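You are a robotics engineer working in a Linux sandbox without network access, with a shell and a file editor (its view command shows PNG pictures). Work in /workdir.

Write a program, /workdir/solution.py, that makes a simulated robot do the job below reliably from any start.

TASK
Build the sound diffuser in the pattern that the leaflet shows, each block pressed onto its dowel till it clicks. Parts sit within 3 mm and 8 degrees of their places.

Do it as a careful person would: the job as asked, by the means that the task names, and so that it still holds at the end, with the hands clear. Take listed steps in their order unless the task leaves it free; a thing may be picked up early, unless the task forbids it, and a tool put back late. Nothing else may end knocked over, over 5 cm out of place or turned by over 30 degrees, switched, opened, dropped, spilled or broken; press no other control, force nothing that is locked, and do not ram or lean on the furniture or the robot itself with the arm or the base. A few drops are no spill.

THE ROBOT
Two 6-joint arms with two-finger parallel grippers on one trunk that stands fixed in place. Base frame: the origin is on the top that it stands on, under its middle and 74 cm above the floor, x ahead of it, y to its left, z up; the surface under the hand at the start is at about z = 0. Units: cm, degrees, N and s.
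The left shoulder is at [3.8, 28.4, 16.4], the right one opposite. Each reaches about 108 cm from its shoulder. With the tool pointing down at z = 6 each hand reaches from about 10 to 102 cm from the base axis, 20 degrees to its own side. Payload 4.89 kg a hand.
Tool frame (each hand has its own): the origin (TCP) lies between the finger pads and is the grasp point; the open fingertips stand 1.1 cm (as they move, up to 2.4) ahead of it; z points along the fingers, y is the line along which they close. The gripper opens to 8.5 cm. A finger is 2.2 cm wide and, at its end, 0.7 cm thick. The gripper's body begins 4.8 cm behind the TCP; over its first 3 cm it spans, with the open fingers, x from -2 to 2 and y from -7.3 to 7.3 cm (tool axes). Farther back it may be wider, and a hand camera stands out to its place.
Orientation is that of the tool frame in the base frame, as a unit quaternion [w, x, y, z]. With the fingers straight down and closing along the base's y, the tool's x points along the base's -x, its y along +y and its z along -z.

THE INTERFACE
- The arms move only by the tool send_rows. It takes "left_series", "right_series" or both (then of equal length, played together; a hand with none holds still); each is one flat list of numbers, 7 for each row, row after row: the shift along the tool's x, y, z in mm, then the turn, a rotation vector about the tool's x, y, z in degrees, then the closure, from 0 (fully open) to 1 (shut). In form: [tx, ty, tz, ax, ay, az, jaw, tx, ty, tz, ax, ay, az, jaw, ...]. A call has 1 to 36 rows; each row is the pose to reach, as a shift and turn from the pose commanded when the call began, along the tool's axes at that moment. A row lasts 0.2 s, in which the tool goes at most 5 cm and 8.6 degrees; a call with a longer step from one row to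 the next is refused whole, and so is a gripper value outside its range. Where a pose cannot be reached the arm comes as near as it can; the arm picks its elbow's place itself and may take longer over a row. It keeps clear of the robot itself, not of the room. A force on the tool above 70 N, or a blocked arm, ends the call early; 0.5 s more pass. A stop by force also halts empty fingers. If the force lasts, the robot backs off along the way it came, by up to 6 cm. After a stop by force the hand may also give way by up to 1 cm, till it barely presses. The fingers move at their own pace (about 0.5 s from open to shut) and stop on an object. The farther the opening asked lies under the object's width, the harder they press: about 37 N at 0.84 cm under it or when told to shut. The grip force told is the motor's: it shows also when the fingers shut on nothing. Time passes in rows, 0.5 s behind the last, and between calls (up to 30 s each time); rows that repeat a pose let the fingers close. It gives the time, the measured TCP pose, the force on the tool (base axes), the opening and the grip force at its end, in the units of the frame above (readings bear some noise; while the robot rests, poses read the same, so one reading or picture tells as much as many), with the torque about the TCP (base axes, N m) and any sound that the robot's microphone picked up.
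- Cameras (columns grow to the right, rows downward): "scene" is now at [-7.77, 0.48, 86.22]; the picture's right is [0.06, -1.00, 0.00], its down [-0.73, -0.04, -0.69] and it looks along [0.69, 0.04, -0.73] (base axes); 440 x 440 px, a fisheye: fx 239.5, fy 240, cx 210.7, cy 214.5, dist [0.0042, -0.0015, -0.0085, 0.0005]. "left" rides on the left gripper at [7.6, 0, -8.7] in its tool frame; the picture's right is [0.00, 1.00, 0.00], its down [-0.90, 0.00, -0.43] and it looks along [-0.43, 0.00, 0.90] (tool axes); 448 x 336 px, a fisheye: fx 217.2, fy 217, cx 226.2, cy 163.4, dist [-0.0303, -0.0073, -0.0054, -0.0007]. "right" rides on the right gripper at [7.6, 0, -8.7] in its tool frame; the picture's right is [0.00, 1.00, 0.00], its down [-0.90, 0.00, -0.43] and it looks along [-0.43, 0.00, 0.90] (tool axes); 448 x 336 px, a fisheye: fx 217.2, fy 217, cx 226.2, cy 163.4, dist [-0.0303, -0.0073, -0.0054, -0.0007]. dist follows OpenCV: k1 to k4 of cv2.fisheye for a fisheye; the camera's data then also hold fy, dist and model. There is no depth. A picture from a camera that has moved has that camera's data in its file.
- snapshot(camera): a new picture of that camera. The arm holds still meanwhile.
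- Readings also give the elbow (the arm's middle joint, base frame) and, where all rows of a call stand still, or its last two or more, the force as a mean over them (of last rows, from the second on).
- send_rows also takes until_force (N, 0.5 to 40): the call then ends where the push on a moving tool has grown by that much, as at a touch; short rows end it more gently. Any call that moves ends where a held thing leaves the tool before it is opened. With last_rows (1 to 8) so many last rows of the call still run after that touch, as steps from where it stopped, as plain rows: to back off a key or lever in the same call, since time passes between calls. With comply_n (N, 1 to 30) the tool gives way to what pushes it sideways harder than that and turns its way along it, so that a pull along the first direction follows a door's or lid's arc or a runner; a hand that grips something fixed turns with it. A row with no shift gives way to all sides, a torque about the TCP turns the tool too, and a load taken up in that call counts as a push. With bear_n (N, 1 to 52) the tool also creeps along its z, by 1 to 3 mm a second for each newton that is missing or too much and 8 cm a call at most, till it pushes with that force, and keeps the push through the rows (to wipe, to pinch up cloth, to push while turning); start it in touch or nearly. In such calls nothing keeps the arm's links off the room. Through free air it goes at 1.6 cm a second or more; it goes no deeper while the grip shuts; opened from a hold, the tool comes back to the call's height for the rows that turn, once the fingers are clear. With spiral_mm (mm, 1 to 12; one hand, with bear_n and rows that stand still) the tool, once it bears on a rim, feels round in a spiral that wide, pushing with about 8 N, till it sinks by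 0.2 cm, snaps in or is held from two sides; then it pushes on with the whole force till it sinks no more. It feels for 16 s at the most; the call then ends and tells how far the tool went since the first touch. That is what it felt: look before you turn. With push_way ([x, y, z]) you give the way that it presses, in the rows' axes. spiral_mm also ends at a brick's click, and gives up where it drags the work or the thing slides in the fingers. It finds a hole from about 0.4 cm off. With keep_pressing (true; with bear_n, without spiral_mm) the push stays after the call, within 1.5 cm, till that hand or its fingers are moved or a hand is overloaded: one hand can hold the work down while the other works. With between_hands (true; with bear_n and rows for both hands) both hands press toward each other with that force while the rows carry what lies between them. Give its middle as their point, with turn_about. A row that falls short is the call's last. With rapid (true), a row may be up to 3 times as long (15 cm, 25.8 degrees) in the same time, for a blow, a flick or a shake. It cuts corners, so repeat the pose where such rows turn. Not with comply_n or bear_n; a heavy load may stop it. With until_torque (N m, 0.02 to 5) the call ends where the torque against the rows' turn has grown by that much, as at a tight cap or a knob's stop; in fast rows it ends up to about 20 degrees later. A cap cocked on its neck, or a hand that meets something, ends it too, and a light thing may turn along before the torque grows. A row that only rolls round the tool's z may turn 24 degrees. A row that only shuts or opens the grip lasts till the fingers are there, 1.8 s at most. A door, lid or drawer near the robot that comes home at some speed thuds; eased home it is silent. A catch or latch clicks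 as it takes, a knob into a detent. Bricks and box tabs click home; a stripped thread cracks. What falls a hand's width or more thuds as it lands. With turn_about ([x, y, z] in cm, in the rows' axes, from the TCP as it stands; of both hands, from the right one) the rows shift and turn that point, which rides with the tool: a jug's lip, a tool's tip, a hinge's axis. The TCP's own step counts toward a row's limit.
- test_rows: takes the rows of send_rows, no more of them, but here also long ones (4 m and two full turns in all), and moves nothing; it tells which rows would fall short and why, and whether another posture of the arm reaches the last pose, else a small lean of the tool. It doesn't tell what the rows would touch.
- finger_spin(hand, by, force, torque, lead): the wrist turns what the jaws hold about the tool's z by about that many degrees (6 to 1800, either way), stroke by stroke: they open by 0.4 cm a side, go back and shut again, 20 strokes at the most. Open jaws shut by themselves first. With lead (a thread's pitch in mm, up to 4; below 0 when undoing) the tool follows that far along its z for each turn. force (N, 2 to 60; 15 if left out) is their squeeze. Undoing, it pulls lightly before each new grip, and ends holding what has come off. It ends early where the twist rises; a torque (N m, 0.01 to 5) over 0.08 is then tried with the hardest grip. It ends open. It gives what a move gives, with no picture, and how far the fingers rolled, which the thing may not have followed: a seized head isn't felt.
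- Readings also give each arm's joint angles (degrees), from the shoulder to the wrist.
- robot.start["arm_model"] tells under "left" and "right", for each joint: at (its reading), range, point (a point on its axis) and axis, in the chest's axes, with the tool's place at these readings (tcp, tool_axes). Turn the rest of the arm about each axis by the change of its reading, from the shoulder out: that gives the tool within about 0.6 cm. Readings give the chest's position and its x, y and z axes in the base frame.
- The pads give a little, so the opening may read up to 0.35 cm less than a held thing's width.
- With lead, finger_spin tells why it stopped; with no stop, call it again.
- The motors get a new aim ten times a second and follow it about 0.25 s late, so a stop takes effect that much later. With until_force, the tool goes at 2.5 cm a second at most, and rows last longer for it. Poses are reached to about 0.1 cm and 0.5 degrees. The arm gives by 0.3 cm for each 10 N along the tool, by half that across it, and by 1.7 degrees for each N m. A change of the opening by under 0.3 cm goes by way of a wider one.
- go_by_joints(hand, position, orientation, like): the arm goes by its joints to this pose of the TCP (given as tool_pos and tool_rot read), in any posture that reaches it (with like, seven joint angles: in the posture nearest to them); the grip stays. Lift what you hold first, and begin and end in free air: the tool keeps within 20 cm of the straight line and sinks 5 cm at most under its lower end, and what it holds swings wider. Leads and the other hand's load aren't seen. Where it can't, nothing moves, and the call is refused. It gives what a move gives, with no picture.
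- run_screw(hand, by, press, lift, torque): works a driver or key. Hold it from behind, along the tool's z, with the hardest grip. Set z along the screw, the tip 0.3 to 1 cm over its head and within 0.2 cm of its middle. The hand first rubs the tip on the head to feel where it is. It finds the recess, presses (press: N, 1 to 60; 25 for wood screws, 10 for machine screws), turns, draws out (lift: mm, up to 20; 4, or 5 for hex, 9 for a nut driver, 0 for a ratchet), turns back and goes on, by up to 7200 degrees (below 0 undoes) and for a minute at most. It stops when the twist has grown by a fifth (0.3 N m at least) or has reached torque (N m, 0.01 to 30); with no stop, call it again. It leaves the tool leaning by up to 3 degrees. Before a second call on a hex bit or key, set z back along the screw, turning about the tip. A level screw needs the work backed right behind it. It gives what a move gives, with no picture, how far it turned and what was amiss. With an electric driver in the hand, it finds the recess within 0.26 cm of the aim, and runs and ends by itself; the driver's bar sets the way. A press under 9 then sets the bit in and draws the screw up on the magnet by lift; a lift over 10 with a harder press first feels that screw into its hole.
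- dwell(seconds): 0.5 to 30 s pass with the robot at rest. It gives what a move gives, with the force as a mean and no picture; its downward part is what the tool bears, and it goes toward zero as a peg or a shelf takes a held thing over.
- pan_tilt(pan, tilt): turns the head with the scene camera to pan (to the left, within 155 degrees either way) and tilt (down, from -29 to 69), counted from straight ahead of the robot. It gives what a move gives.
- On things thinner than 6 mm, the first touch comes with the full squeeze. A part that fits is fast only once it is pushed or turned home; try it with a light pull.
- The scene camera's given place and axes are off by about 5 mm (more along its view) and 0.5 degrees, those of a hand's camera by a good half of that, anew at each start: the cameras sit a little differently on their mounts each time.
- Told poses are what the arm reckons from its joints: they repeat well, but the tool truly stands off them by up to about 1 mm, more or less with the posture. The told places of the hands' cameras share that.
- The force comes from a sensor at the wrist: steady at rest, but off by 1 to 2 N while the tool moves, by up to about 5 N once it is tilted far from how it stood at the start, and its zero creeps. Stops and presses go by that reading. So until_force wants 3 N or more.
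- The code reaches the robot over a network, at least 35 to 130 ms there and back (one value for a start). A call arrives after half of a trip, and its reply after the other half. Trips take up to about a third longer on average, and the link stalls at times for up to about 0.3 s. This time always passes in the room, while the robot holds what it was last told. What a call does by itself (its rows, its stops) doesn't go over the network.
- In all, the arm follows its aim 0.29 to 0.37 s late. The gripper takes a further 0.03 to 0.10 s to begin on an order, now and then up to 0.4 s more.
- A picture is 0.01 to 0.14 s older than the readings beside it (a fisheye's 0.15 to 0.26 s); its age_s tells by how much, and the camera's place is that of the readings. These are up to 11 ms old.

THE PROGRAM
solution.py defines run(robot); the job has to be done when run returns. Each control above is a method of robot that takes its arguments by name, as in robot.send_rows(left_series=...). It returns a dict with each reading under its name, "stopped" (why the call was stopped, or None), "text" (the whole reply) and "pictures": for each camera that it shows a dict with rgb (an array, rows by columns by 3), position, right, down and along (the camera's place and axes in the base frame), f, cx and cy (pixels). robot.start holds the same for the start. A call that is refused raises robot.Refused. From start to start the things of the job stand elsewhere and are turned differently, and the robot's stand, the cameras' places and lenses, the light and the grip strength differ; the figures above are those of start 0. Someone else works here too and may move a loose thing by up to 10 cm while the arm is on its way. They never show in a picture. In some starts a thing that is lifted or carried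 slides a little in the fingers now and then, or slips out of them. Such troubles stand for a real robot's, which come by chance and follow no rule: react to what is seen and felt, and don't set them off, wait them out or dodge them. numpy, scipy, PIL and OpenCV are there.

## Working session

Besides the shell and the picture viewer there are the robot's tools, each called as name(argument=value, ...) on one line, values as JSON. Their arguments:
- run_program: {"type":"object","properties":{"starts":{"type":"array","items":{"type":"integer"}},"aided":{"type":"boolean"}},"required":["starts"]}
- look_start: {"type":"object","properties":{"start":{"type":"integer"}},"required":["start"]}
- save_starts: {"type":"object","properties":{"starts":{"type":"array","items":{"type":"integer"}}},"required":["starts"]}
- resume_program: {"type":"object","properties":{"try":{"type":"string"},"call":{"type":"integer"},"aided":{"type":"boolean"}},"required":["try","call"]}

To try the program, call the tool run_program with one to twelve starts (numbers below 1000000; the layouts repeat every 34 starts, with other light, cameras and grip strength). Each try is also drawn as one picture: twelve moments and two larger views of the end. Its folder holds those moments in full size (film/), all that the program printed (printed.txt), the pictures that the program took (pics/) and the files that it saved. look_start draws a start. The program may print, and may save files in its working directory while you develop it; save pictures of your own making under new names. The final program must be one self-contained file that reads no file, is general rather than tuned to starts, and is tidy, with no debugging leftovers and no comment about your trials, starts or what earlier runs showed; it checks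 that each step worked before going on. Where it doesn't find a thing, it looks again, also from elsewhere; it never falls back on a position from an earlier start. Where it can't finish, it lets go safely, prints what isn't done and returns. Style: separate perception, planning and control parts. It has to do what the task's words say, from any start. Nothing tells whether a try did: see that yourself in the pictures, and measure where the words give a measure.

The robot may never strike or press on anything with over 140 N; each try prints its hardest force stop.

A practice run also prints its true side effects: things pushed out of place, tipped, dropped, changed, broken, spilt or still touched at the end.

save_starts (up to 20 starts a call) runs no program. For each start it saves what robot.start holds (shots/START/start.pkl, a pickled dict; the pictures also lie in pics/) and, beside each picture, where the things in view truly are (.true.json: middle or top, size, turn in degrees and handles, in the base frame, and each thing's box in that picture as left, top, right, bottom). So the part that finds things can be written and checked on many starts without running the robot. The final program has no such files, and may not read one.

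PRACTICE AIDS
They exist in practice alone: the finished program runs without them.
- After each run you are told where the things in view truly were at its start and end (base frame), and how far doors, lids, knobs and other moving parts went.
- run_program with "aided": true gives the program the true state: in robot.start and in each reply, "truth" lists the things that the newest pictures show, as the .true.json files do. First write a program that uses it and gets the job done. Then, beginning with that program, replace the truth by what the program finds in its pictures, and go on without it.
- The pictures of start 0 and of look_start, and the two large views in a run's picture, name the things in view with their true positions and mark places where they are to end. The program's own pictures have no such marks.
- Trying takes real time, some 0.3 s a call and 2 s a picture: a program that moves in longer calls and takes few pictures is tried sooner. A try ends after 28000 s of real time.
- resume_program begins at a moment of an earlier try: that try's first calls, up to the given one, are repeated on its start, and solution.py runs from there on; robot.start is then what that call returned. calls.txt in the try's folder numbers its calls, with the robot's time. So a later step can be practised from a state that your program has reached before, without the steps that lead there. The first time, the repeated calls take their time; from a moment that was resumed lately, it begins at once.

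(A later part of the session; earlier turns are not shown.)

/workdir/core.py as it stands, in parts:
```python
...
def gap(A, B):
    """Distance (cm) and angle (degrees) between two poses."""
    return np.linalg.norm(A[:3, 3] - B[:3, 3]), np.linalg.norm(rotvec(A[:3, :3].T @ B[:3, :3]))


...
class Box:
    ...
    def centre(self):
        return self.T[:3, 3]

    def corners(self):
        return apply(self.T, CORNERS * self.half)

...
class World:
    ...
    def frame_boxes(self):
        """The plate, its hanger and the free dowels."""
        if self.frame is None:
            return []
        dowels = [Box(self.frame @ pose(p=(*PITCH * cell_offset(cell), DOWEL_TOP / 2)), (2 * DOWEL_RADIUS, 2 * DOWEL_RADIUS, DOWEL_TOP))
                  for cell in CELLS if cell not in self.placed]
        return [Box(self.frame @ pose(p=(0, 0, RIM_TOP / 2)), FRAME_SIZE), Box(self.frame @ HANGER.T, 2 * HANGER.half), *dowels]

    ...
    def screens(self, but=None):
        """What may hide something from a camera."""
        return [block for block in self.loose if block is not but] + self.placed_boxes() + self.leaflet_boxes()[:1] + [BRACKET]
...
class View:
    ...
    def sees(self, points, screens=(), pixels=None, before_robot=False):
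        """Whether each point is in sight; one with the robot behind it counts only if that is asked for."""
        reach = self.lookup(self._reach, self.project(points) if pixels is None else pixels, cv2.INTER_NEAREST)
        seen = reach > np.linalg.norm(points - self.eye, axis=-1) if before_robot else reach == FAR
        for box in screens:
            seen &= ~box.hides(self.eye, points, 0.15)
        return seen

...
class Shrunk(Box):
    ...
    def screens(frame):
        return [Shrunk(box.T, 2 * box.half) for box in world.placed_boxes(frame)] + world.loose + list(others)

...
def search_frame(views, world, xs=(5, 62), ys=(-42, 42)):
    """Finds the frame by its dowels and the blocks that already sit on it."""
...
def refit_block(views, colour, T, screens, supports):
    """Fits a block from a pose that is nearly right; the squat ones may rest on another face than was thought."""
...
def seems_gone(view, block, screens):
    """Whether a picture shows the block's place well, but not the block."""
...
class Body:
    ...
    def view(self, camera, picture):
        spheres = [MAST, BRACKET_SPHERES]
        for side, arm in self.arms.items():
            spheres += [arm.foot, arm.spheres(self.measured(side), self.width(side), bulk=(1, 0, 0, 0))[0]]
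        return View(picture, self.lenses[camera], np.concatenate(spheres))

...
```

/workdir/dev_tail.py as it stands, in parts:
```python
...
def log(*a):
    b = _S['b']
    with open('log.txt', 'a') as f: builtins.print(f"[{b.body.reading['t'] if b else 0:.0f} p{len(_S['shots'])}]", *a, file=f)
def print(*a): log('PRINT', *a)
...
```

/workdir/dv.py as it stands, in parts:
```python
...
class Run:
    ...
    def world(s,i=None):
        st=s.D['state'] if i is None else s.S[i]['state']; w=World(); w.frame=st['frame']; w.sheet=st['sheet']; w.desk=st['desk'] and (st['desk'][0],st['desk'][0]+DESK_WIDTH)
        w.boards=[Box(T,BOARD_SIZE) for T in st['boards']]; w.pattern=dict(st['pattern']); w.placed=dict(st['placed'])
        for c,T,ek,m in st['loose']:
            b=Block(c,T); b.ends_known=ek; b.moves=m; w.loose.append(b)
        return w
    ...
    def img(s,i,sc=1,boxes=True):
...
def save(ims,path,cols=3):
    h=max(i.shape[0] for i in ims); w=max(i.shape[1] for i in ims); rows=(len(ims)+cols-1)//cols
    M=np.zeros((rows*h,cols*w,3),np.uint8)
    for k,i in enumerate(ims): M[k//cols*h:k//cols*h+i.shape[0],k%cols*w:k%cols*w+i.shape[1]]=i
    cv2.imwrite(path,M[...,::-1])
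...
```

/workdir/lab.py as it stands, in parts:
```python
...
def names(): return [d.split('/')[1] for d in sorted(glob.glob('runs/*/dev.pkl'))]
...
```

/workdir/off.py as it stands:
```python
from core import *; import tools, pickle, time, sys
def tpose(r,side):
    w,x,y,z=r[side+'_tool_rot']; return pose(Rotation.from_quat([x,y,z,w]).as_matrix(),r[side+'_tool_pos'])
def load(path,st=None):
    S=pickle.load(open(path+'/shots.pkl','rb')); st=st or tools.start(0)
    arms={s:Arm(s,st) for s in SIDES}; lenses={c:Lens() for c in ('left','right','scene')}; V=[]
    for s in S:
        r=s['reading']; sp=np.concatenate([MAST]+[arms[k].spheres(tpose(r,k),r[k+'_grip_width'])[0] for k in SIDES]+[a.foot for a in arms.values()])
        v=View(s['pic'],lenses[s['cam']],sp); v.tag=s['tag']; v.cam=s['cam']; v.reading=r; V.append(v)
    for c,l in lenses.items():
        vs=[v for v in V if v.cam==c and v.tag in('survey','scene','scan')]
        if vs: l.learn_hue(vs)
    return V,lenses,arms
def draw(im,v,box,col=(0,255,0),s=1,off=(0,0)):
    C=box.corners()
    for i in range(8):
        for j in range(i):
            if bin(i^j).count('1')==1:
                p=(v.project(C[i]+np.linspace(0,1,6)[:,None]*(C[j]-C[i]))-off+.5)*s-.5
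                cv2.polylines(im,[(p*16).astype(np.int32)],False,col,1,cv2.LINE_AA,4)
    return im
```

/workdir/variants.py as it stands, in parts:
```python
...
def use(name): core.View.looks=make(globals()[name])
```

```bash
cd /workdir; time python3 t30.py o,g1,g5,g6 1
```

```text
o 94 found 279 support pct [0.59 0.71 0.8  0.88] err [0.07 0.16 0.27] miss ['022_start43', '033_start133', '033_start135'] 
  phantoms 1 [('026_start330', np.float64(0.53), np.float64(60.6))]
g1 94 found 281 support pct [0.53 0.7  0.8  0.88] err [0.07 0.16 0.29] miss ['033_start135'] 
  phantoms 5 [('023_start57', np.float64(0.49), np.float64(31.0)), ('021_start39', np.float64(0.43), np.float64(47.4)), ('032_start124', np.float64(0.43), np.float64(57.5)), ('022_start50', np.float64(0.35), np.float64(48.2)), ('032_start123', np.float64(0.26), np.float64(54.2))]
g5 94 found 282 support pct [0.52 0.72 0.8  0.88] err [0.07 0.16 0.29] miss [] 
  phantoms 6 [('026_start330', np.float64(0.49), np.float64(60.6)), ('023_start57', np.float64(0.48), np.float64(31.0)), ('029_start84', np.float64(0.37), np.float64(48.7)), ('022_start46', np.float64(0.33), np.float64(44.5)), ('030_start107', np.float64(0.33), np.float64(47.0)), ('032_start123', np.float64(0.26), np.float64(54.2))]
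g6 94 found 281 support pct [0.65 0.72 0.8  0.88] err [0.07 0.16 0.26] miss ['033_start135'] 
  phantoms 9 [('026_start330', np.float64(0.46), np.float64(60.5)), ('021_start39', np.float64(0.45), np.float64(46.9)), ('029_start91', np.float64(0.45), np.float64(30.3)), ('029_start84', np.float64(0.41), np.float64(49.4)), ('022_start50', np.float64(0.35), np.float64(48.2)), ('022_start46', np.float64(0.34), np.float64(44.5)), ('030_start107', np.float64(0.34), np.float64(46.9)), ('032_start129', np.float64(0.33), np.float64(25.7)), ('032_start123', np.float64(0.28), np.float64(54.2))]
real	9m34.192s
user	18m37.314s
sys	0m16.936s
```

```bash
cd /workdir; cat > t31.py <<'E'
"""close tracking and seems_gone for cream with variants"""
from lab import *
import variants, re, multiprocessing as mp
V=sys.argv[1].split(',')
def job(name):
    R=Run(name); tr=[]; gone=[]; idx=set()
    for l in open(R.path+'/log.txt'):
        m=re.match(r'\[(\d+) p(\d+)\] (tracked|LOSE) (\w+)\[(.*?)\]',l)
        m2=re.match(r'\[(\d+) p(\d+)\] (tracked|LOSE|  frame)',l)
        if m2: idx.add(int(m2[2])-1)
        if not m or m[4]!='cream' or m[3]=='LOSE': continue
        i=int(m[2])-1; pos=np.array(m[5].split(),float); w=R.world(i); v=R.view(i)
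        b=min((b for b in w.loose if b.colour=='cream'),key=lambda b:np.linalg.norm(b.centre-pos))
        scr=w.screens(b); sup=scr+w.boards+w.frame_boxes(); row=[name,i]
        for vn in V:
            variants.use(vn); fit=refit_block([v],'cream',b.T,scr,sup); row+=[round(fit.support,2),round(float(np.linalg.norm(fit.T[:3,3]-pos)),2)]
        tr.append(row)
    for i in sorted(idx):
        w=R.world(i)
        cs=[b for b in w.loose if b.colour=='cream']
        if not cs: continue
        v=R.view(i)
        for b in cs:
            row=[]
            for vn in V:
                variants.use(vn); row.append(bool(seems_gone(v,b,w.screens(b))))
            if any(row): gone.append((name,i,b.centre.round(1),row))
    return tr,gone
if __name__=='__main__':
    with mp.Pool(2) as P: res=P.map(job,[n for n in names() if n>='021'],1)
    tr=sum((r[0] for r in res),[]); gone=sum((r[1] for r in res),[])
    A=np.array([r[2:] for r in tr]); print(len(A)); print(np.percentile(A,[0,1,3,10,50,97,99,100],axis=0))
    for r in tr:
        if min(r[2::2])<0.6 or max(r[3::2])>0.4: print(r)
    print(len(gone),'gone; differing:')
    for g in gone:
        if not all(g[3]): print(g)
E
time python3 t31.py o,g5
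```

```text
338
[[0.67 0.   0.75 0.  ]
 [0.77 0.   0.84 0.  ]
 [0.86 0.01 0.88 0.01]
 [0.92 0.03 0.93 0.03]
 [1.02 0.06 1.02 0.06]
 [1.06 0.19 1.06 0.19]
 [1.06 0.24 1.06 0.24]
 [1.06 0.32 1.06 0.32]]
3 gone; differing:
real	0m22.531s
user	0m41.248s
sys	0m2.113s
```

```bash
cd /workdir; cat > t32.py <<'E'
"""search_frame with placed creams, from whatever pictures show the frame from 30 cm or more"""
from lab import *
import variants, re, multiprocessing as mp
V=sys.argv[1].split(',')
def job(name):
    R=Run(name); out=[]; last=-9
    for i,s in enumerate(R.S):
        st=s['state']
        if not st['placed'] or len(st['placed'])>4 or i<last+6: continue
        w=R.world(i); eye=np.array(s['pic']['position'])
        if not 28<np.linalg.norm(eye-w.frame[:3,3])<48: continue
        v=R.view(i)
        if v.sees(w.frame_boxes()[0].corners()).mean()<0.9: continue
        last=i; row=[name,i,len(w.placed)]
        for vn in V:
            variants.use(vn); f=search_frame([v],w,*[(c-16,c+16) for c in w.frame[:2,3]]); row+=[round(f.support,2),round(float(gap(f.T,w.frame)[0]),1),round(float(gap(f.T,w.frame)[1]))]
        out.append(row)
    return out
if __name__=='__main__':
    with mp.Pool(2) as P: res=sum(P.map(job,[n for n in names() if n>='021'],1),[])
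    print(len(res),[sum(r[4+3*k]<1 and r[5+3*k]<5 for r in res) for k in range(len(V))])
    for r in res:
        if max(r[4::3])>1 or max(r[5::3])>5: print(r)
E
time python3 t32.py o,g5; grep -h FINDFRAME runs/0[23]*/log.txt | wc -l
```

```text
37 [33, 33]
['023_start66', 41, 3, 0.0, 3.3, 134, 0.0, 3.3, 134]
['028_start92', 54, 4, 0.43, 4.8, 178, 0.43, 4.8, 178]
['033_start133', 64, 2, 0.0, 4.6, 179, 0.0, 4.6, 179]
['033_start133', 84, 2, 0.61, 5.0, 180, 0.61, 5.0, 180]
1
real	0m5.568s
user	0m9.940s
sys	0m0.568s
```

```bash
cd /workdir; grep -H -B6 -A6 FINDFRAME runs/0[123]*/log.txt | cut -c1-220 | head -60; python3 - <<'E'
from dv import *
ims=[Run(n).img(i) for n,i in (('023_start66',41),('028_start92',54),('033_start133',64),('033_start133',84))]
save(ims,'v/a.png',2)
E
```

```text
runs/032_start125/log.txt-[209 p42] tracked cream[23.63 20.52  2.6 ] t0 s0.82 True 1
runs/032_start125/log.txt-[209 p42] pick ('left', 'cream[23.63 20.52  2.6 ] t0 s0.82', 7.4, 'tilt', 0, 'pitch', 0) 0.4s
runs/032_start125/log.txt-[219 p43]   held cream 0.84 67 [ 0.11 -0.03 -0.14] [-0.19 -0.4   0.08]
runs/032_start125/log.txt-[223 p44]   held cream 0.91 66 [ 0.03 -0.   -0.02] [-0.15 -0.37  0.12]
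runs/032_start125/log.txt-[223 p44]   frame None 0.88
runs/032_start125/log.txt-[230 p46] look_at [ 35.42 -12.92   4.  ] 40 2 of 2
runs/032_start125/log.txt:[230 p46] FINDFRAME [ 35.44 -12.99] -90.0
runs/032_start125/log.txt-[230 p46] PRINT Trying again: the frame wasn't where it had been
runs/032_start125/log.txt-[233 p47]   held cream 0.67 67 [-0.03 -0.    0.06] [-0.1  -0.04 -0.  ]
runs/032_start125/log.txt-[233 p47]   frame (array([-0.03,  0.01]), 0.07) 0.98
runs/032_start125/log.txt-[242 p47]   send l 12 p [40.16, -15.28, 5.32] F [-0.1, 0.8, 1.6] w 4.49  17 (left hand): F by as snap
runs/032_start125/log.txt-[242 p47]   ERR l cream [-0.1   0.    0.07] spirals 0 pitch 1
runs/032_start125/log.txt-[247 p47] PLACED (0, 2) cream 2
```

View /workdir/v/a.png

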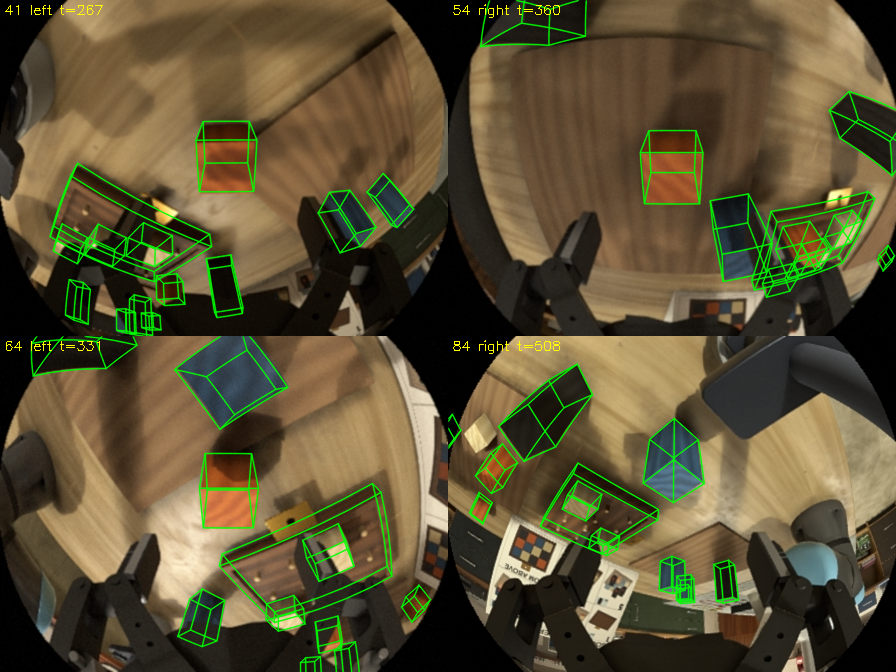

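```bash
cd /workdir; cat parts/p5_planning.py
```

```text
# ======================================================================================
# Planning
# ======================================================================================
TRAVEL_HEIGHT = 15.0  # fingers and loads travel above the tallest block
TRAVEL_MARGIN = 2.0
GRASP_MARGIN = 0.25
SELF_MARGIN = 0.6  # the robot keeps about this far from itself
ARM_GAP = 1.5  # between one arm and the way of the other
MOST_TILT = 62.0  # of the tool from straight down
RELEASE_OPENING = 5.6
MOST_MOVES = 3  # of a block that is only set aside
MOST_DRAGS = 6
RESTING = (np.eye(3), turn(Y, 90), turn(Y, -90), turn(Y, 180))  # standing, lying either way, on its head
PARKED = ((-5, 60, 55, 90, 0), (-10, 35, 25, 90, 0))  # joints 2 to 6
RAISED = (10, 30, 40, 90, 0)  # the wrist is high up, and well off the axis of the first joint
UPRIGHT = (-10, 25, 15, 90, 0)  # slim enough to turn past the mast
DETOURS = ((0, 85, 85, 90), (-30, 90, 60, 90))  # joints 2 to 5: clear of the arm's own foot, and clear of the mast
NO_SPHERES = np.zeros((0, 4))


def other(side):
    return next(name for name in SIDES if name != side)


def tilt(R):
    """Degrees by which the fingers lean from straight down."""
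    return angle_between(R[:3, 2], -Z)


def backed(T, by):
    return shifted(T, -by * T[:3, 2])


def lowest_tip(R):
    """The lowest point of the shut fingertips in the tool frame, when the tool is turned by R."""
    return np.array([*(-np.sign(np.round(R[2, :2], 1)) * (1.1, 0.6)), tip_lead(0)])


def centred(grasp):
    """The same grasp, with the block's axes chosen so that the fingers close along its y."""
    return flat_pose(0, 0, 90 - 90 * round(heading(grasp[:3, 1]) / 90)) @ grasp


def load_spheres(colour, grasp, radius=0.0):
    """Spheres along the edges of a held block, in the tool frame."""
    points = apply(inverse(grasp), block_outline(colour, 1.5).points)
    return np.column_stack([points, np.full(len(points), radius)])


@functools.lru_cache(maxsize=None)
def grasps(colour):
    """(cost, tool pose in the block's axes) for each way to hold a block, with the fingers closing along its y."""
    block, found = Box(np.eye(4), block_size(colour)), []
    for pitch in (0, 180, *(sign * a for a in (15, 32, 45, 58, 75, 90, 105, 122, 135, 148, 165) for sign in (1, -1))):
        R = turn(Y, pitch) @ DOWN
        side, _, end = np.sign(np.round(-R[:, 2], 3))
        endwise = abs(R[2, 2]) > 0.9
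        holds = ((0, 1.8, 0), (0.3, 0.95, 0)) if endwise else ((0, 2.3, 0), (0.2, 1.5, 0), (0.2, 2.3, 0.7), (0.4, 1.5, 0.7))
        for cost, inset, aside in holds + (((0.5, 0.85, 0), (0.6, 0.85, 0.7)) if colour == "cream" else ()):
            pinch = np.array([side * aside, 0, end * max(block.half[2] - inset, 0)])
            grasp = backed(pose(R, pinch), tip_lead(WIDTH) - 1.0)
            palm = moved_spheres(grasp, gripper_spheres(WIDTH)[1])
            if (block.distance(palm[:, :3]) - palm[:, 3]).min() > 0.15 and not any(np.allclose(grasp, g) for _, g in found):
                found.append((cost, grasp))
    return found


def onward_grasp(colour, R):
    """A plain grasp for taking a block on towards its dowel, when it rests turned by R."""
    options = [flat_pose(0, 0, spin) @ grasp for _, grasp in grasps(colour) for spin in (0, 180)]
    return min((grasp for grasp in options if tilt(R @ grasp[:3, :3]) < 46), key=lambda grasp: tilt(grasp) - R[2] @ grasp[:3, 0])


@dataclass
class Move:
    """A route to a pose in free air, from where the hand looks and then goes on to its goal."""
    side: str
    legs: list
    goal: np.ndarray = None
    opening: float = None
    block: Block = None
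    cell: tuple = None
    slide: np.ndarray = None  # by how much the block is dragged, where it can't be grasped

    @property
    def ready(self):
        return self.legs[-1][-1]


class Planner:
    def __init__(self, arms, hands, world):
        self.arms, self.hands, self.world = arms, hands, world
        self.failures = []  # (side, tool pose) that didn't work out
        self.hold_yaw = True  # till it is known what stands near the shoulders
        self.wanted = NO_SPHERES  # the room for which blocks are being moved aside
        self.drags = 0  # since a block last clicked home

    # ---- collisions

    def joints(self, side):
        return self.arms[side].inverse(self.hands[side].T)[0][0]

    def body_spheres(self, side):
        return self.arms[side].spheres(self.hands[side].T, self.hands[side].opening)[0]

    def fixtures(self, bulk=0.0):
        return np.concatenate([grown(MAST, bulk / 2)] + [grown(arm.foot, bulk) for arm in self.arms.values()])

    def load(self, side):
        hand = self.hands[side]
        return load_spheres(hand.block.colour, hand.grasp) if hand.block else NO_SPHERES

    def free_yaws(self, side):
        """The span through which the first joint turns without sweeping a block away with the shoulder housing."""
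        yaws = np.arange(-170.0, 171)
        now = self.joints(side)[0]
        if self.hold_yaw:
            return now - 1, now + 1
        ball, room = self.arms[side].shoulder_ball(yaws), np.full(len(yaws), 9.0)
        for box in self.world.loose + self.world.placed_boxes():
            room = np.minimum(room, box.distance(ball) - SHOULDER_RADIUS)
        blocked = yaws[(room < min(0.4, np.interp(now, yaws, room) - 0.05)) & (np.abs(yaws - now) > 0.5)]
        return blocked[blocked < now].max(initial=yaws[0]), blocked[blocked > now].min(initial=yaws[-1])

    def clearance(self, side, poses, opening, load=NO_SPHERES, margin=0.0, but=None, beside=NO_SPHERES):
        """For each tool pose, the room that is left beyond the margin; below 0 it collides or is out of reach."""
        poses = np.reshape(poses, (-1, 4, 4))
        arm = self.arms[side]
        q, spare = arm.inverse(poses)
        low, high = self.free_yaws(side)
        result = np.full(len(poses), -9.0)
        reached = (spare > 1.5) & (q[:, 0] > low) & (q[:, 0] < high)
        if not reached.any():
            return result
        housing, upper, fore, wrist = arm.links(q[reached])
        pads, rest = gripper_spheres(round(opening, 1))
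        hand = moved_spheres(poses[reached], grown(np.concatenate([pads, grown(rest, 0.2), load]), margin))
        links = grown(np.concatenate([upper[:, 1:], fore, wrist], 1), 0.3)
        moving = np.concatenate([hand, links], 1)
        room = np.minimum((hand[..., 2] - hand[..., 3]).min(1), 3.0)
        index, spheres = np.repeat(np.arange(len(moving)), moving.shape[1]), moving.reshape(-1, 4)
        for box in [block for block in self.world.loose if block is not but] + self.world.standing_boxes():
            reach = np.abs(box.T[:3, :3]) @ box.half + 3
            near = np.flatnonzero(spheres[:, 2] - spheres[:, 3] < box.centre[2] + reach[2])
            near = near[(np.abs(spheres[near, :2] - box.centre[:2]) < reach[:2] + spheres[near, 3:]).all(1)]
            np.minimum.at(room, index[near], box.distance(spheres[near, :3]) - spheres[near, 3])
        bare = moved_spheres(poses[reached], np.concatenate([pads, rest]))
        ends = np.concatenate([bare, wrist, moved_spheres(poses[reached], load)], 1)
        outer = np.concatenate([ends, fore], 1)
        gaps = [sphere_gap(outer, self.fixtures(FOOT_BULK)), sphere_gap(ends, np.concatenate([housing, upper[:, :7]], 1)),
                sphere_gap(bare, fore) + 0.5, sphere_gap(upper, MAST) + 3.5]
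        if len(beside):
            gaps.append(sphere_gap(np.concatenate([outer, upper, housing], 1), beside))
        result[reached] = np.minimum(room, np.min(gaps, axis=0) - SELF_MARGIN)
        return result

    def effort(self, side, poses):
        """Cost of taking a hand to each pose: far joint travel, joints near their limits, reaching across or back, past failures."""
        poses = np.reshape(poses, (-1, 4, 4))
        q, spare = self.arms[side].inverse(poses)
        cost = (np.abs(q - self.joints(side)).max(1) / 250 + 0.04 * np.maximum(20 - spare, 0)
                + 0.03 * np.maximum(-SIDES[side] * poses[:, 1, 3], 0) + 0.1 * np.maximum(q[:, 0] - 75, 0))
        return cost + 0.8 * self.failed(poses, [side])

    def failed(self, poses, sides=SIDES):
        """How often a pose like each of these didn't work out."""
        count = np.zeros(len(poses))
        for side, T in self.failures:
            alike = (poses[:, :3, :3] * T[:3, :3]).sum((1, 2)) > 2.75
            count += alike & (np.linalg.norm(poses[:, :3, 3] - T[:3, 3], axis=1) < 3) & (side in sides)
        return count

    # ---- routes

    def swing(self, side, A, B):
        """Poses on the way from A to B by the joints, with an even climb."""
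        arm = self.arms[side]
        start, end = arm.inverse([A, B])[0]
        share = np.linspace(0, 1, 2 + int(max(np.abs(end - start).max() / 6, np.abs(end - start)[:3].max() / 2)))[1:]
        poses = arm.forward(start + share[:, None] * (end - start))
        poses[:, 2, 3] = A[2, 3] + share * (B[2, 3] - A[2, 3])
        poses[-1] = B
        return poses

    def ways_out(self, side, T):
        """Ways in which a hand may rise: straight up, back along the fingers, away from its shoulder or towards it."""
        away = unit((T[:3, 3] - self.arms[side].base) * (1, 1, 0))
        return [way for way in unit([Z, Z - T[:3, 2], -T[:3, 2], Z + 0.4 * away, Z + away, Z - away]) if way[2] > 0.3]

    def route(self, side, goal, beside=NO_SPHERES):
        """Legs that take a hand up, across and down to a pose; None if there are none."""
        hand, arm, load = self.hands[side], self.arms[side], self.load(side)
        carried = np.concatenate([*gripper_spheres(round(hand.opening, 1)), load])

        def room(poses):
            return self.clearance(side, poses, hand.opening, load, TRAVEL_MARGIN, beside=beside).min()

        def raised(poses, height):
            poses = np.array(poses)
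            spheres = moved_spheres(poses, carried)
            poses[..., 2, 3] += np.maximum(height - (spheres[..., 2] - spheres[..., 3]).min(-1), 0)
            return poses

        def above(T, height, least):
            tops = [shifted(T, (raised(T, height) - T)[2, 3] * way / way[2]) for way in self.ways_out(side, T)]
            return next((top for top in tops if room(straight(T, top)) >= least), None)

        present = room(hand.T)
        distance, angle = gap(hand.T, goal)
        if distance < 5 and angle < 20 and room(straight(hand.T, goal)) >= min(0.0, present - 0.05):
            return [straight(hand.T, goal)]
        ways = [(height, detour) for detour in (None, *DETOURS) for height in (TRAVEL_HEIGHT, 22, 30, 36)]
        for give, (height, detour) in itertools.product((0.05, 0.5) if present < 0 else (0.05,), ways):
            tightest = min(0.0, present - give)
            stops = [above(hand.T, height, tightest), above(goal, height, 0.0)]
            if any(stop is None for stop in stops):
                continue
            if detour:
                stops[1:1] = arm.forward(np.array([(yaw, *detour, roll) for yaw, *_, roll in arm.inverse(stops)[0]]))
            legs = [list(raised(self.swing(side, A, B), height)) for A, B in zip(stops, stops[1:])]
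            rooms = self.clearance(side, np.concatenate(legs), hand.opening, load, TRAVEL_MARGIN, beside=beside)
            if rooms[2:].min(initial=rooms[-1]) >= 0 and rooms.min() >= tightest:
                return [straight(hand.T, stops[0]), *legs, straight(stops[-1], goal)]
        return None

    def free_pose(self, side, poses, opening, load=NO_SPHERES):
        """The first of the poses that has the room needed for travel."""
        room = self.clearance(side, poses, opening, load, TRAVEL_MARGIN)
        return poses[int(np.argmax(room > 0.05))] if room.max() > 0.05 else None

    def unfolding(self, side, q):
        """Joint angles that take an arm which is stretched out or bent another way up, round and to its rest."""
        planned, spare = self.arms[side].inverse(self.hands[side].T)
        if np.abs(planned[0] - q).max() < 10 and spare[0] > 15 and q[0] < 60:
            return []
        stops = [q]
        if q[4] < 20:  # the wrist has to flip over
            stops += [(q[0], *RAISED[:2], *q[3:]), (q[0], *RAISED)]
        if q[0] >= 60:  # the shoulder housing passes behind the foot on the way round
            stops += [(q[0], *UPRIGHT), (25, *UPRIGHT)]
        stops = np.array([*stops, (stops[-1][0], *PARKED[0])])
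        return [step for a, b in zip(stops, stops[1:]) for step in np.linspace(a, b, 1 + int(np.ceil(np.abs(b - a).max() / 40)))[1:]]

    def is_parked(self, side):
        yaw, *rest = self.joints(side)
        return yaw < 20 and any(np.abs(np.subtract(rest, shape)).max() < 3 for shape in PARKED)

    def parking(self, side, needed=NO_SPHERES):
        """A route to a raised rest that keeps off the spheres which the other arm needs."""
        arm = self.arms[side]
        yaws = [self.joints(side)[0], *np.arange(-75.0, 91, 15)]
        options = sorted((abs(yaw + 15) / 50 + k, (yaw, *shape)) for yaw in yaws for k, shape in enumerate(PARKED))
        poses = arm.forward(np.array([q for _, q in options]))
        for T in poses[self.clearance(side, poses, self.hands[side].opening, margin=TRAVEL_MARGIN) > 0]:
            if not len(needed) or sphere_gap(arm.spheres(T, FULL_OPENING)[0], needed) > ARM_GAP + 1:
                legs = self.route(side, T, beside=self.body_spheres(other(side)))
                if legs:
                    return legs
        return None

    def swept(self, move):
        """Spheres that the arm fills in a move."""
        poses = np.concatenate(move.legs + ([] if move.goal is None else [straight(move.ready, move.goal)]))
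        poses = np.concatenate([poses[::3], [move.ready], poses[-1:]])
        load = moved_spheres(poses, self.load(move.side))
        return np.concatenate([self.arms[move.side].spheres(poses, FULL_OPENING), load], 1).reshape(-1, 4)

    # ---- where to look from

    def viewpoint(self, point, distance, way=Z, spread=20, sides=SIDES, unlike=(), but=None):
        """A move to where a hand's camera sees a point, if it can be from the given way and unlike the given views."""
        onto = turn_onto(Z, way)
        ways = [(0, unit(way))] + [(0.45 * k, onto @ turn(axis, k * spread) @ Z) for k in (1, 2) for axis in compass(8)]
        screens = [box for box in self.world.screens(but) if box.distance(point) > 0]
        costs, poses = [], []
        for cost, out in ways:
            eye = point + distance * out
            hidden = any(box.hides(eye, point + 0.5 * CORNERS, 0.3).any() for box in screens)
            if angle_between(out, Z) < 60 and not hidden:
                for roll in range(0, 360, 45):
                    R = turn_onto(Z, out) @ turn(Z, roll) @ DOWN @ turn(Y, 15)
                    costs.append(cost + sum(1.2 * max(0, 1 - angle_between(view.eye - point, out) / 35)
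                                            + 0.8 * max(0, 1 - angle_between(view.axes[0], R[:, 1]) / 110) for view in unlike))
< truncated lines 284-308 >
...  tools = [T for T in tools if tilt(T) <= most_tilt]
                later = self.later_cost(side, block, grasp, purpose) if tools else None
                if later is not None:
                    options += [(cost + later + (tilt(T) / 60) ** 2, T) for T in tools]
            if not options:
                continue
            costs, tools = (np.array(column) for column in zip(*options))
            costs += self.effort(side, tools)
            shut = self.clearance(side, tools, WIDTH, but=block)
            usable = (shut > margin) & (self.failed(tools) < 2)
            costs, tools, shut = costs[usable], tools[usable], shut[usable]
            for narrowness, opening in ((0, 7.4), (0.3, 6.4), (0.8, 5.6)) if len(tools) else ():
                room = self.clearance(side, tools, opening, but=block)
                total = costs + narrowness + np.maximum(1.2 - room, 0) + np.maximum(0.6 - shut, 0)
                trials += [(cost, side, T, opening) for cost, T, r in zip(total, tools, room) if r > margin]
        routes = 0
        for _, side, T, opening in sorted(trials, key=lambda trial: trial[0]):
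            ready = self.free_pose(side, [backed(T, by) for by in (7, 10, 13, 17)], FULL_OPENING)
            if (ready is not None and self.clearance(side, straight(ready, T), opening, but=block).min() > margin
                    and self.lift(side, T, block)):
                legs, routes = self.route(side, ready), routes + 1
                if legs or routes == 6:
                    return legs and Move(side, legs, T, opening, block)
        return None

    def later_cost(self, side, block, grasp, purpose):
        """What a grasp costs when the block is put down again; None if it doesn't serve the purpose."""
        if purpose == "seat":
            return tilt(grasp) / 10 if self.seatings(side, block.colour, grasp) else None
        for R in RESTING:
            gain = block.turns_left() - Block(block.colour, pose(R)).turns_left()
            if gain >= (purpose == "turn") and tilt(R @ grasp[:3, :3]) <= MOST_TILT:
                return (tilt(R @ grasp[:3, :3]) / 60) ** 2 - gain
        return None

    def lift(self, side, tool, block):
        """Poses that lift a block clear of its neighbours."""
        load = load_spheres(block.colour, inverse(block.T) @ tool, -0.6)
        lifts = [[shifted(tool, by * way) for by in np.arange(1.0, 12)] for way in self.ways_out(side, tool)]
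        lifts = [poses for poses in lifts if self.clearance(side, poses, WIDTH, load, but=block).min() > 0]
        return max(lifts, default=None,
                   key=lambda poses: min(0, self.clearance(side, poses[-1], WIDTH, load, TRAVEL_MARGIN + 0.6, but=block)[0]))

    def slides(self, block):
        """Ways in which a block can slide on the level, the shortest first."""
        world = self.world
        outline = apply(block.T, block_outline(block.colour, 1.5).points)
        things = world.screens(block) + world.frame_boxes() + world.leaflet_boxes() + world.keep_out()
        feet = self.fixtures()
        for slide in (length * way for length in (8, 12, 16) for way in compass(16)):
            path = outline + np.linspace(0, 1, 9)[:, None, None] * slide
            over = world.board_edge(path) < 0.3
            room = np.min([box.distance(path).min(1) for box in things]
                          + [(np.linalg.norm(path[..., None, :] - feet[:, :3], axis=-1) - feet[:, 3]).min((1, 2))], axis=0)
            if ((over[-1] == over[0].all()).all() and (over <= over[0]).all() and room.min() > min(0.5, room[0] - 0.1)
                    and world.on_desk(path[-1], 1).all() and 8 < (block.centre + slide)[0] < 64):
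                yield slide

    def graspable_at(self, block, slide):
        here, block.T = block.T, shifted(block.T, slide)
        move, block.T = self.pick(block, "shift"), here
        return move is not None

    def drag(self, block):
        """A move to slide a low block, under the shut fingertips, to where it can be grasped."""
        upright = np.abs(block.T[2, :3]).argmax()
        top = block.centre + block.half[upright] * np.sign(block.T[2, upright]) * block.T[:3, upright]
        if top[2] > 7 or self.drags >= MOST_DRAGS:
            return None
        turns = [turn(axis, lean) @ turn(Z, roll) @ DOWN for lean in (0, 15, 30, 42, 54) for axis in compass(12 if lean else 1)
                 for roll in range(0, 360, 45)]
        for slide in self.slides(block):
            touch = top - 0.9 * unit(slide) + 0.6 * Z  # behind the middle, or the block would tip over
            tools = np.array([pose(R, touch - R @ lowest_tip(R)) for R in turns])
            trials = [(cost + (tilt(T) / 45) ** 2 + max(0, 1.5 - room), side, T) for side in SIDES for cost, T, room in zip(
                self.effort(side, tools), tools, self.clearance(side, tools, 0, but=block)) if room > GRASP_MARGIN]
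            if not trials or not all(self.graspable_at(block, share * slide) for share in (1, 0.7)):
                continue
            for _, side, T in sorted(trials, key=lambda trial: trial[0])[:30]:
                end = shifted(T, slide)
                ready = self.free_pose(side, [backed(T, by) for by in (7, 10, 13, 17)], FULL_OPENING)
                path = [*straight(T if ready is None else ready, T), *straight(T, end), *straight(end, backed(end, 7))]
                legs = ready is not None and self.clearance(side, path, 0, but=block).min() > GRASP_MARGIN and self.route(side, ready)
                if legs:
                    return Move(side, legs, T, 0, block, slide=slide)
        return None

    def hindrances(self, blocks):
        """Loose blocks that may keep the arms from these, the likeliest first."""
        def nearness(block):
            to_base = min(np.hypot(*(block.centre - arm.base)[:2]) for arm in self.arms.values())
            tall = block.corners()[:, 2].max() > 7
            return min(*(np.linalg.norm(block.centre - target.centre) for target in blocks if target is not block),
                       self.world.frame_boxes()[0].distance(block.centre) + 2, to_base - 10 if tall else 99)

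        return sorted((block for block in self.world.loose if blocks and nearness(block) < 16), key=nearness)

    def advance(self, block, tight=False):
        """A move that brings a block of the due colour nearer to its dowel, if only to a roomier spot."""
        return (self.pick(block, "turn" if block.turns_left() else "seat", tight)
                or (block.moves < 2 and (tight or not block.turns_left()) and self.pick(block, "shift", tight)))

    def frees(self, blocks, due):
        """A move that could take a due block if these blocks were gone."""
        loose, self.world.loose = self.world.loose, [block for block in self.world.loose if block not in blocks]
        freed = next(filter(None, (self.advance(block, tight=True) for block in due if block not in blocks)), None)
        self.world.loose = loose
        return freed

    def picks(self):
        """Tries at a next move, the best first: off the frame, the colour that is due, then what is in its way."""
        world, self.wanted = self.world, NO_SPHERES
        due = sorted((block for block in world.loose if block.colour == world.due()), key=Block.turns_left)
        for block in world.loose:
            outline = apply(block.T, block_outline(block.colour, 1.1).points)
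            if world.frame_boxes()[0].distance(outline * (1, 1, 0)).min() < 0.3:
                yield (block in due and self.advance(block)) or self.pick(block, "shift") or self.pick(block, "shift", True)
        yield from (self.advance(block) for block in due)
        hindrances = [block for block in self.hindrances(due) if block.moves < MOST_MOVES]
        yield from (self.advance(block, tight=True) for block in due)
        for count in (1, 2, 3, len(hindrances)):
            for group in itertools.combinations(hindrances[:len(hindrances) if count > 3 else 8 - count], count):
                freed = self.frees(group, due)
                if freed:
                    spheres = self.swept(freed)
                    self.wanted = spheres[spheres[:, 2] - spheres[:, 3] < TRAVEL_HEIGHT - 2]
                    yield from (self.pick(block, "shift", tight) for tight in (False, True) for block in group)
        yield from (self.drag(block) for block in due if not self.pick(block, "shift", True))
        yield from (self.pick(block, "shift", True) for block in due + hindrances if block.moves < (MOST_MOVES if block in due else 1))

    def next_pick(self):
        return next(filter(None, self.picks()), None)

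    # ---- putting down

    def seatings(self, side, colour, grasp):
        """(cost, cell, tool pose) for each way to press a block home that is held so."""
        if tilt(grasp) > 20:
            return []
        world = self.world
        cells = [cell for cell in world.free_cells(colour) for _ in range(4)]
        tools = np.array([world.frame @ seat(cell, colour) @ flat_pose(0, 0, 90 * k) @ grasp for k, cell in enumerate(cells)])
        if not cells:
            return []
        room = np.min([self.clearance(side, [shifted(T, by * Z) for T in tools], opening)
                       for opening, by in ((WIDTH, 0), (RELEASE_OPENING, 0), (RELEASE_OPENING, 3), (WIDTH, 7))], axis=0)
        eyes = tools[:, :2, :3] @ CAMERA_AT + tools[:, :2, 3]
        to_base = np.min([np.linalg.norm(tools[:, :2, 3] - arm.base[:2], axis=1) for arm in self.arms.values()], axis=0)
        costs = (self.effort(side, tools) + 0.06 * np.linalg.norm(eyes - world.frame[:2, 3], axis=1)
                 + np.maximum(1.0 - room, 0) + 0.5 * np.maximum(27 - to_base, 0))
        return sorted((trial for trial, r in zip(zip(costs, cells, tools), room) if r > 0.2), key=lambda trial: trial[0])

    def seating(self, side):
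        """A move to over a free dowel for the held block."""
        hand, world = self.hands[side], self.world
        colour = hand.block.colour
        tallest = max([DOWEL_TOP - PLATE_TOP] + [HEIGHTS[placed] for placed in world.placed.values()])
        for _, cell, T in self.seatings(side, colour, hand.grasp)[:6]:
            column = apply(T, self.load(side)[:, :3])[None] + np.arange(0, 12, 2.0)[:, None, None] * Z
            if any(block.distance(column).min() < 0.3 for block in world.loose) or BRACKET.distance(column).min() < -0.1:
                continue
            ready = self.free_pose(side, [shifted(T, (tallest + by) * Z) for by in (2.5, 5.5, 9, 13)], WIDTH, self.load(side))
            legs = ready is not None and self.route(side, ready)
            if legs:
                return Move(side, legs, T, cell=cell)
        return None

    def descent(self, move):
        """Tool poses from over a cell to just over its dowel, each as far from the neighbours as can be."""
        world = self.world
        across = np.linspace(-1, 1, 7)
        footprint = apply(world.frame, grid(across, across, [0]) * WIDTH / 2 + (*PITCH * cell_offset(move.cell), 0))
        shifts = 0.3 * grid(across, across, [0]) @ world.frame[:3, :3].T
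        neighbours = [(round(box.corners()[:, 2].max(), 1), box.distance(shifts[:, None] + footprint + box.centre[2] * Z).min(1))
                      for box in world.placed_boxes() + [BRACKET]]
        stops = []
        for level in sorted({top for top, gaps in neighbours if gaps.min() < 0.7}, reverse=True):
            least = np.min([gaps for top, gaps in neighbours if top >= level], axis=0)
            best = shifts[(least - 0.1 * np.linalg.norm(shifts, axis=1)).argmax()]
            stops += [best + (level + 0.8) * Z, best + (level - 0.5) * Z]
        return [shifted(move.goal, stop - PLATE_TOP * Z) for stop in (*stops, (DOWEL_TOP + 0.4) * Z)]

    def free_spots(self, colour, near, radius):
        """(cost, point) of flat places with room for a block and the hand, out of the way of the blocks that are due."""
        world = self.world
        spots = grid(np.arange(16, 59, 2.5), np.arange(world.desk[0] + 10, world.desk[1] - 11, 2.5), [0])
        edge = world.board_edge(spots)
        spots[edge < 0, 2] = BOARD_SIZE[2]
        boxes = world.loose + world.frame_boxes() + world.leaflet_boxes()
        room = np.min([box.distance(spots + 3 * Z) for box in boxes], axis=0) - radius
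        to_base = np.min([np.linalg.norm(spots[:, :2] - arm.base[:2], axis=1) for arm in self.arms.values()], axis=0)
        costs = (0.4 * np.maximum(7 - room, 0) + 0.3 * np.maximum(11 - world.frame_boxes()[0].distance(spots), 0)
                 + 0.3 * np.maximum(32 - to_base, 0) + 0.025 * np.linalg.norm(spots[:, :2] - near[:2], axis=1))
        for block in world.loose:
            if block.colour == world.due() != colour:
                costs += 0.25 * np.maximum(20 - block.distance(spots), 0)
        if len(self.wanted):
            apart = np.linalg.norm(spots[:, None, :2] - self.wanted[:, :2], axis=-1) - self.wanted[:, 3]
            costs += 3 * (apart.min(1) < radius + 1)
        usable = (np.abs(edge) > radius + 0.8) & (room > 1.5) & (to_base > 26)
        chosen = []
        for cost, spot in sorted(zip(costs[usable], spots[usable]), key=lambda pair: pair[0]):
            if len(chosen) < 20 and all(np.linalg.norm(spot - taken) > 4.5 for _, taken in chosen):
                chosen.append((cost, spot))
        return chosen

    def set_down(self, side):
        """A move to over a free spot, where the held block comes to rest as near to upright as the grasp lets it."""
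        hand = self.hands[side]
        for R in (*RESTING, DOWN @ hand.grasp[:3, :3].T):
            if tilt(R @ hand.grasp[:3, :3]) > MOST_TILT + 10:
                continue
            extent = np.abs(R) @ hand.block.half
            rise = max(extent[2], tip_lead(WIDTH) + 0.35 - R[2] @ hand.grasp[:3, 3])
            options = [(cost, pose(turn(Z, yaw) @ R, spot + rise * Z) @ hand.grasp)
                       for cost, spot in self.free_spots(hand.block.colour, hand.T[:3, 3], np.hypot(*extent[:2]))
                       for yaw in range(0, 360, 30)]
            if not options:
                continue
            costs, tools = (np.array(column) for column in zip(*options))
            room = np.min([self.clearance(side, [backed(T, by) for T in tools], opening)
                           for opening, by in ((WIDTH, 0), (7.0, 0), (7.0, 4), (7.0, 9))], axis=0)
            onward = self.clearance(side, tools @ inverse(hand.grasp) @ onward_grasp(hand.block.colour, R), 7.4)
            costs += self.effort(side, tools) + np.maximum(1.5 - room, 0) + 3 * np.clip(1.2 - onward, 0, 1)
            for i in [i for i in np.argsort(costs) if room[i] > GRASP_MARGIN][:12]:
                ready = self.free_pose(side, [shifted(tools[i], by * Z) for by in (3, 6, 10, 14)], WIDTH, self.load(side))
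                legs = ready is not None and self.route(side, ready)
                if legs:
                    return Move(side, legs, tools[i])
        return None
```

```bash
cd /workdir; sed -n 280,312p parts/p5_planning.py; ./tl 033_start131 440 1060 'send|held|frame|hole|ERR' 150 | head -70
```

```text
                for roll in range(0, 360, 45):
                    R = turn_onto(Z, out) @ turn(Z, roll) @ DOWN @ turn(Y, 15)
                    costs.append(cost + sum(1.2 * max(0, 1 - angle_between(view.eye - point, out) / 35)
                                            + 0.8 * max(0, 1 - angle_between(view.axes[0], R[:, 1]) / 110) for view in unlike))
                    poses.append(pose(R, eye - R @ CAMERA_AT))
        trials = [(cost + 0.3 * self.is_parked(side), side, T) for side in sides if poses and not self.hands[other(side)].block
                  for cost, T, room in zip(costs + self.effort(side, poses), poses, self.clearance(
                      side, poses, self.hands[side].opening, self.load(side), TRAVEL_MARGIN)) if room > 0]
        tries = 0
        for _, side, T in sorted(trials, key=lambda trial: trial[0]):
            arm = self.arms[side]
            own = np.concatenate([part[0] for part in arm.links(arm.inverse(T)[0], bulk=(1, 0))] + [self.fixtures()])
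            if sphere_gap(bead(apply(T, CAMERA_AT), point, 1.0, 2.0)[:-1], own) > 0:
                legs, tries = self.route(side, T), tries + 1
                if legs or tries == 8:
                    return legs and Move(side, legs)
        return None

    # ---- picking

    def pick(self, block, purpose, tight=False):
        """A move to take a block: to "seat" it, to "turn" it a quarter nearer to upright, or to "shift" it."""
        margin, most_tilt = (0.0, MOST_TILT + 8) if tight else (GRASP_MARGIN, MOST_TILT)
        trials = []
        for side in SIDES:
            options = []
            for cost, grasp in grasps(block.colour):
                tools = [block.T @ flat_pose(0, 0, spin) @ grasp for spin in (0, 90, 180, 270)]
                tools = [T for T in tools if tilt(T) <= most_tilt]
                later = self.later_cost(side, block, grasp, purpose) if tools else None
                if later is not None:
                    options += [(cost + later + (tilt(T) / 60) ** 2, T) for T in tools]
            if not options:
[452 p63] PLACED (0, 0) orange 6
[452 p63] pick (right, blue[17.97 27.23 5.1] t0 s0.99, 7.4, tilt, 0, pitch, 0) 0.4s
[463 p64] tracked blue[17.98 27.14 5.1] t0 s0.99 True 8
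[463 p64] pick (right, blue[17.98 27.14 5.1] t0 s0.99, 7.4, tilt, 0, pitch, 0) 0.3s
[476 p64] PRINT The blue block has slipped out of the right hand.
[528 p64] look_at [17.99 27.14 3.] 36 0 of 3
[528 p64] add [17.99 27.14 3.] {blue: 1}
[558 p64] look_at [58. 54. 0.] 46 0 of 1
[587 p64] look_at [58. 54. 0.] 46 0 of 1
[610 p64] look_at [40. 54. 0.] 46 0 of 1
[632 p64] look_at [40. 54. 0.] 46 0 of 1
[654 p64] look_at [22. 54. 0.] 46 0 of 1
[676 p64] look_at [22. 54. 0.] 46 0 of 1
[697 p64] look_at [22. 31. 0.] 46 0 of 1
[719 p64] look_at [22. 31. 0.] 46 0 of 1
[739 p64] look_at [40. 31. 0.] 46 0 of 1
[761 p64] look_at [40. 31. 0.] 46 0 of 1
[782 p64] look_at [58. 31. 0.] 46 0 of 1
[802 p64] look_at [58. 31. 0.] 46 0 of 1
[822 p64] look_at [44. 9. 0.] 46 0 of 1
[861 p74] add None {}
[861 p74] pick (right, blue[33.69 40.1 5.1] t0 s0.97, 7.4, tilt, 0, pitch, 0) 0.2s
[867 p75] tracked blue[33.72 40.06 5.1] t0 s0.97 True 8
[867 p75] pick (right, blue[33.72 40.06 5.1] t0 s0.97, 7.4, tilt, 0, pitch, 0) 0.2s
[896 p77] PLACED (2, 1) blue 7
[896 p77] pick (right, blue[18.08 -37.04 5.1] t0 s0.93, 7.4, tilt, 45, pitch, 45) 0.3s
[901 p78] tracked blue[18.03 -37.07 5.1] t0 s0.93 False 8
[901 p78] pick (right, blue[18.03 -37.07 5.1] t0 s0.93, 7.4, tilt, 45, pitch, 45) 0.3s
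[912 p79] set_down (([36.85, -30.94, 7.83]), 45) 0.2s
[915 p80] set_down (([36.87, -30.91, 7.9]), 45) 0.2s
[926 p80] pick (right, blue[18.02 26.99 5.1] t0 s0.93, 7.4, tilt, 0, pitch, 0) 0.2s
[934 p81] tracked blue[18.01 26.9 5.1] t0 s0.93 True 5
[934 p81] pick (right, blue[18.01 26.9 5.1] t0 s0.93, 7.4, tilt, 0, pitch, 0) 0.2s
[969 p83] PLACED (0, 3) blue 8
[969 p83] pick (right, blue[36.01 -30.44 5.1] t0 s0.93, 7.4, tilt, 0, pitch, 0) 0.2s
[974 p84] tracked blue[36.08 -30.51 5.1] t0 s0.93 True 1
[974 p84] pick (right, blue[36.08 -30.51 5.1] t0 s0.93, 7.4, tilt, 0, pitch, 0) 0.2s
[1006 p86] PLACED (1, 2) blue 9
[1006 p86] pick (right, black[29.73 -45.15 6.35] t0 s1.02, 7.4, tilt, 15, pitch, 15) 0.4s
[1009 p87] tracked black[29.72 -45.15 6.35] t0 s1.02 True 8
[1009 p87] pick (right, black[29.72 -45.15 6.35] t0 s1.02, 7.4, tilt, 15, pitch, 15) 0.3s
[1021 p87] PRINT The black block has slipped out of the right hand.
[1033 p90] look_at [29.74 -45.11 3.] 36 3 of 3
[1033 p90] add [29.74 -45.11 3.] {}
[1033 p90] pick (left, black[41.98 21.8 6.35] t0 s0.98, 7.4, tilt, 0, pitch, 0) 0.3s
[1042 p91] tracked black[41.99 21.83 6.35] t0 s0.98 True 8
[1042 p91] pick (left, black[41.99 21.83 6.35] t0 s0.98, 7.4, tilt, 0, pitch, 0) 0.3s
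```

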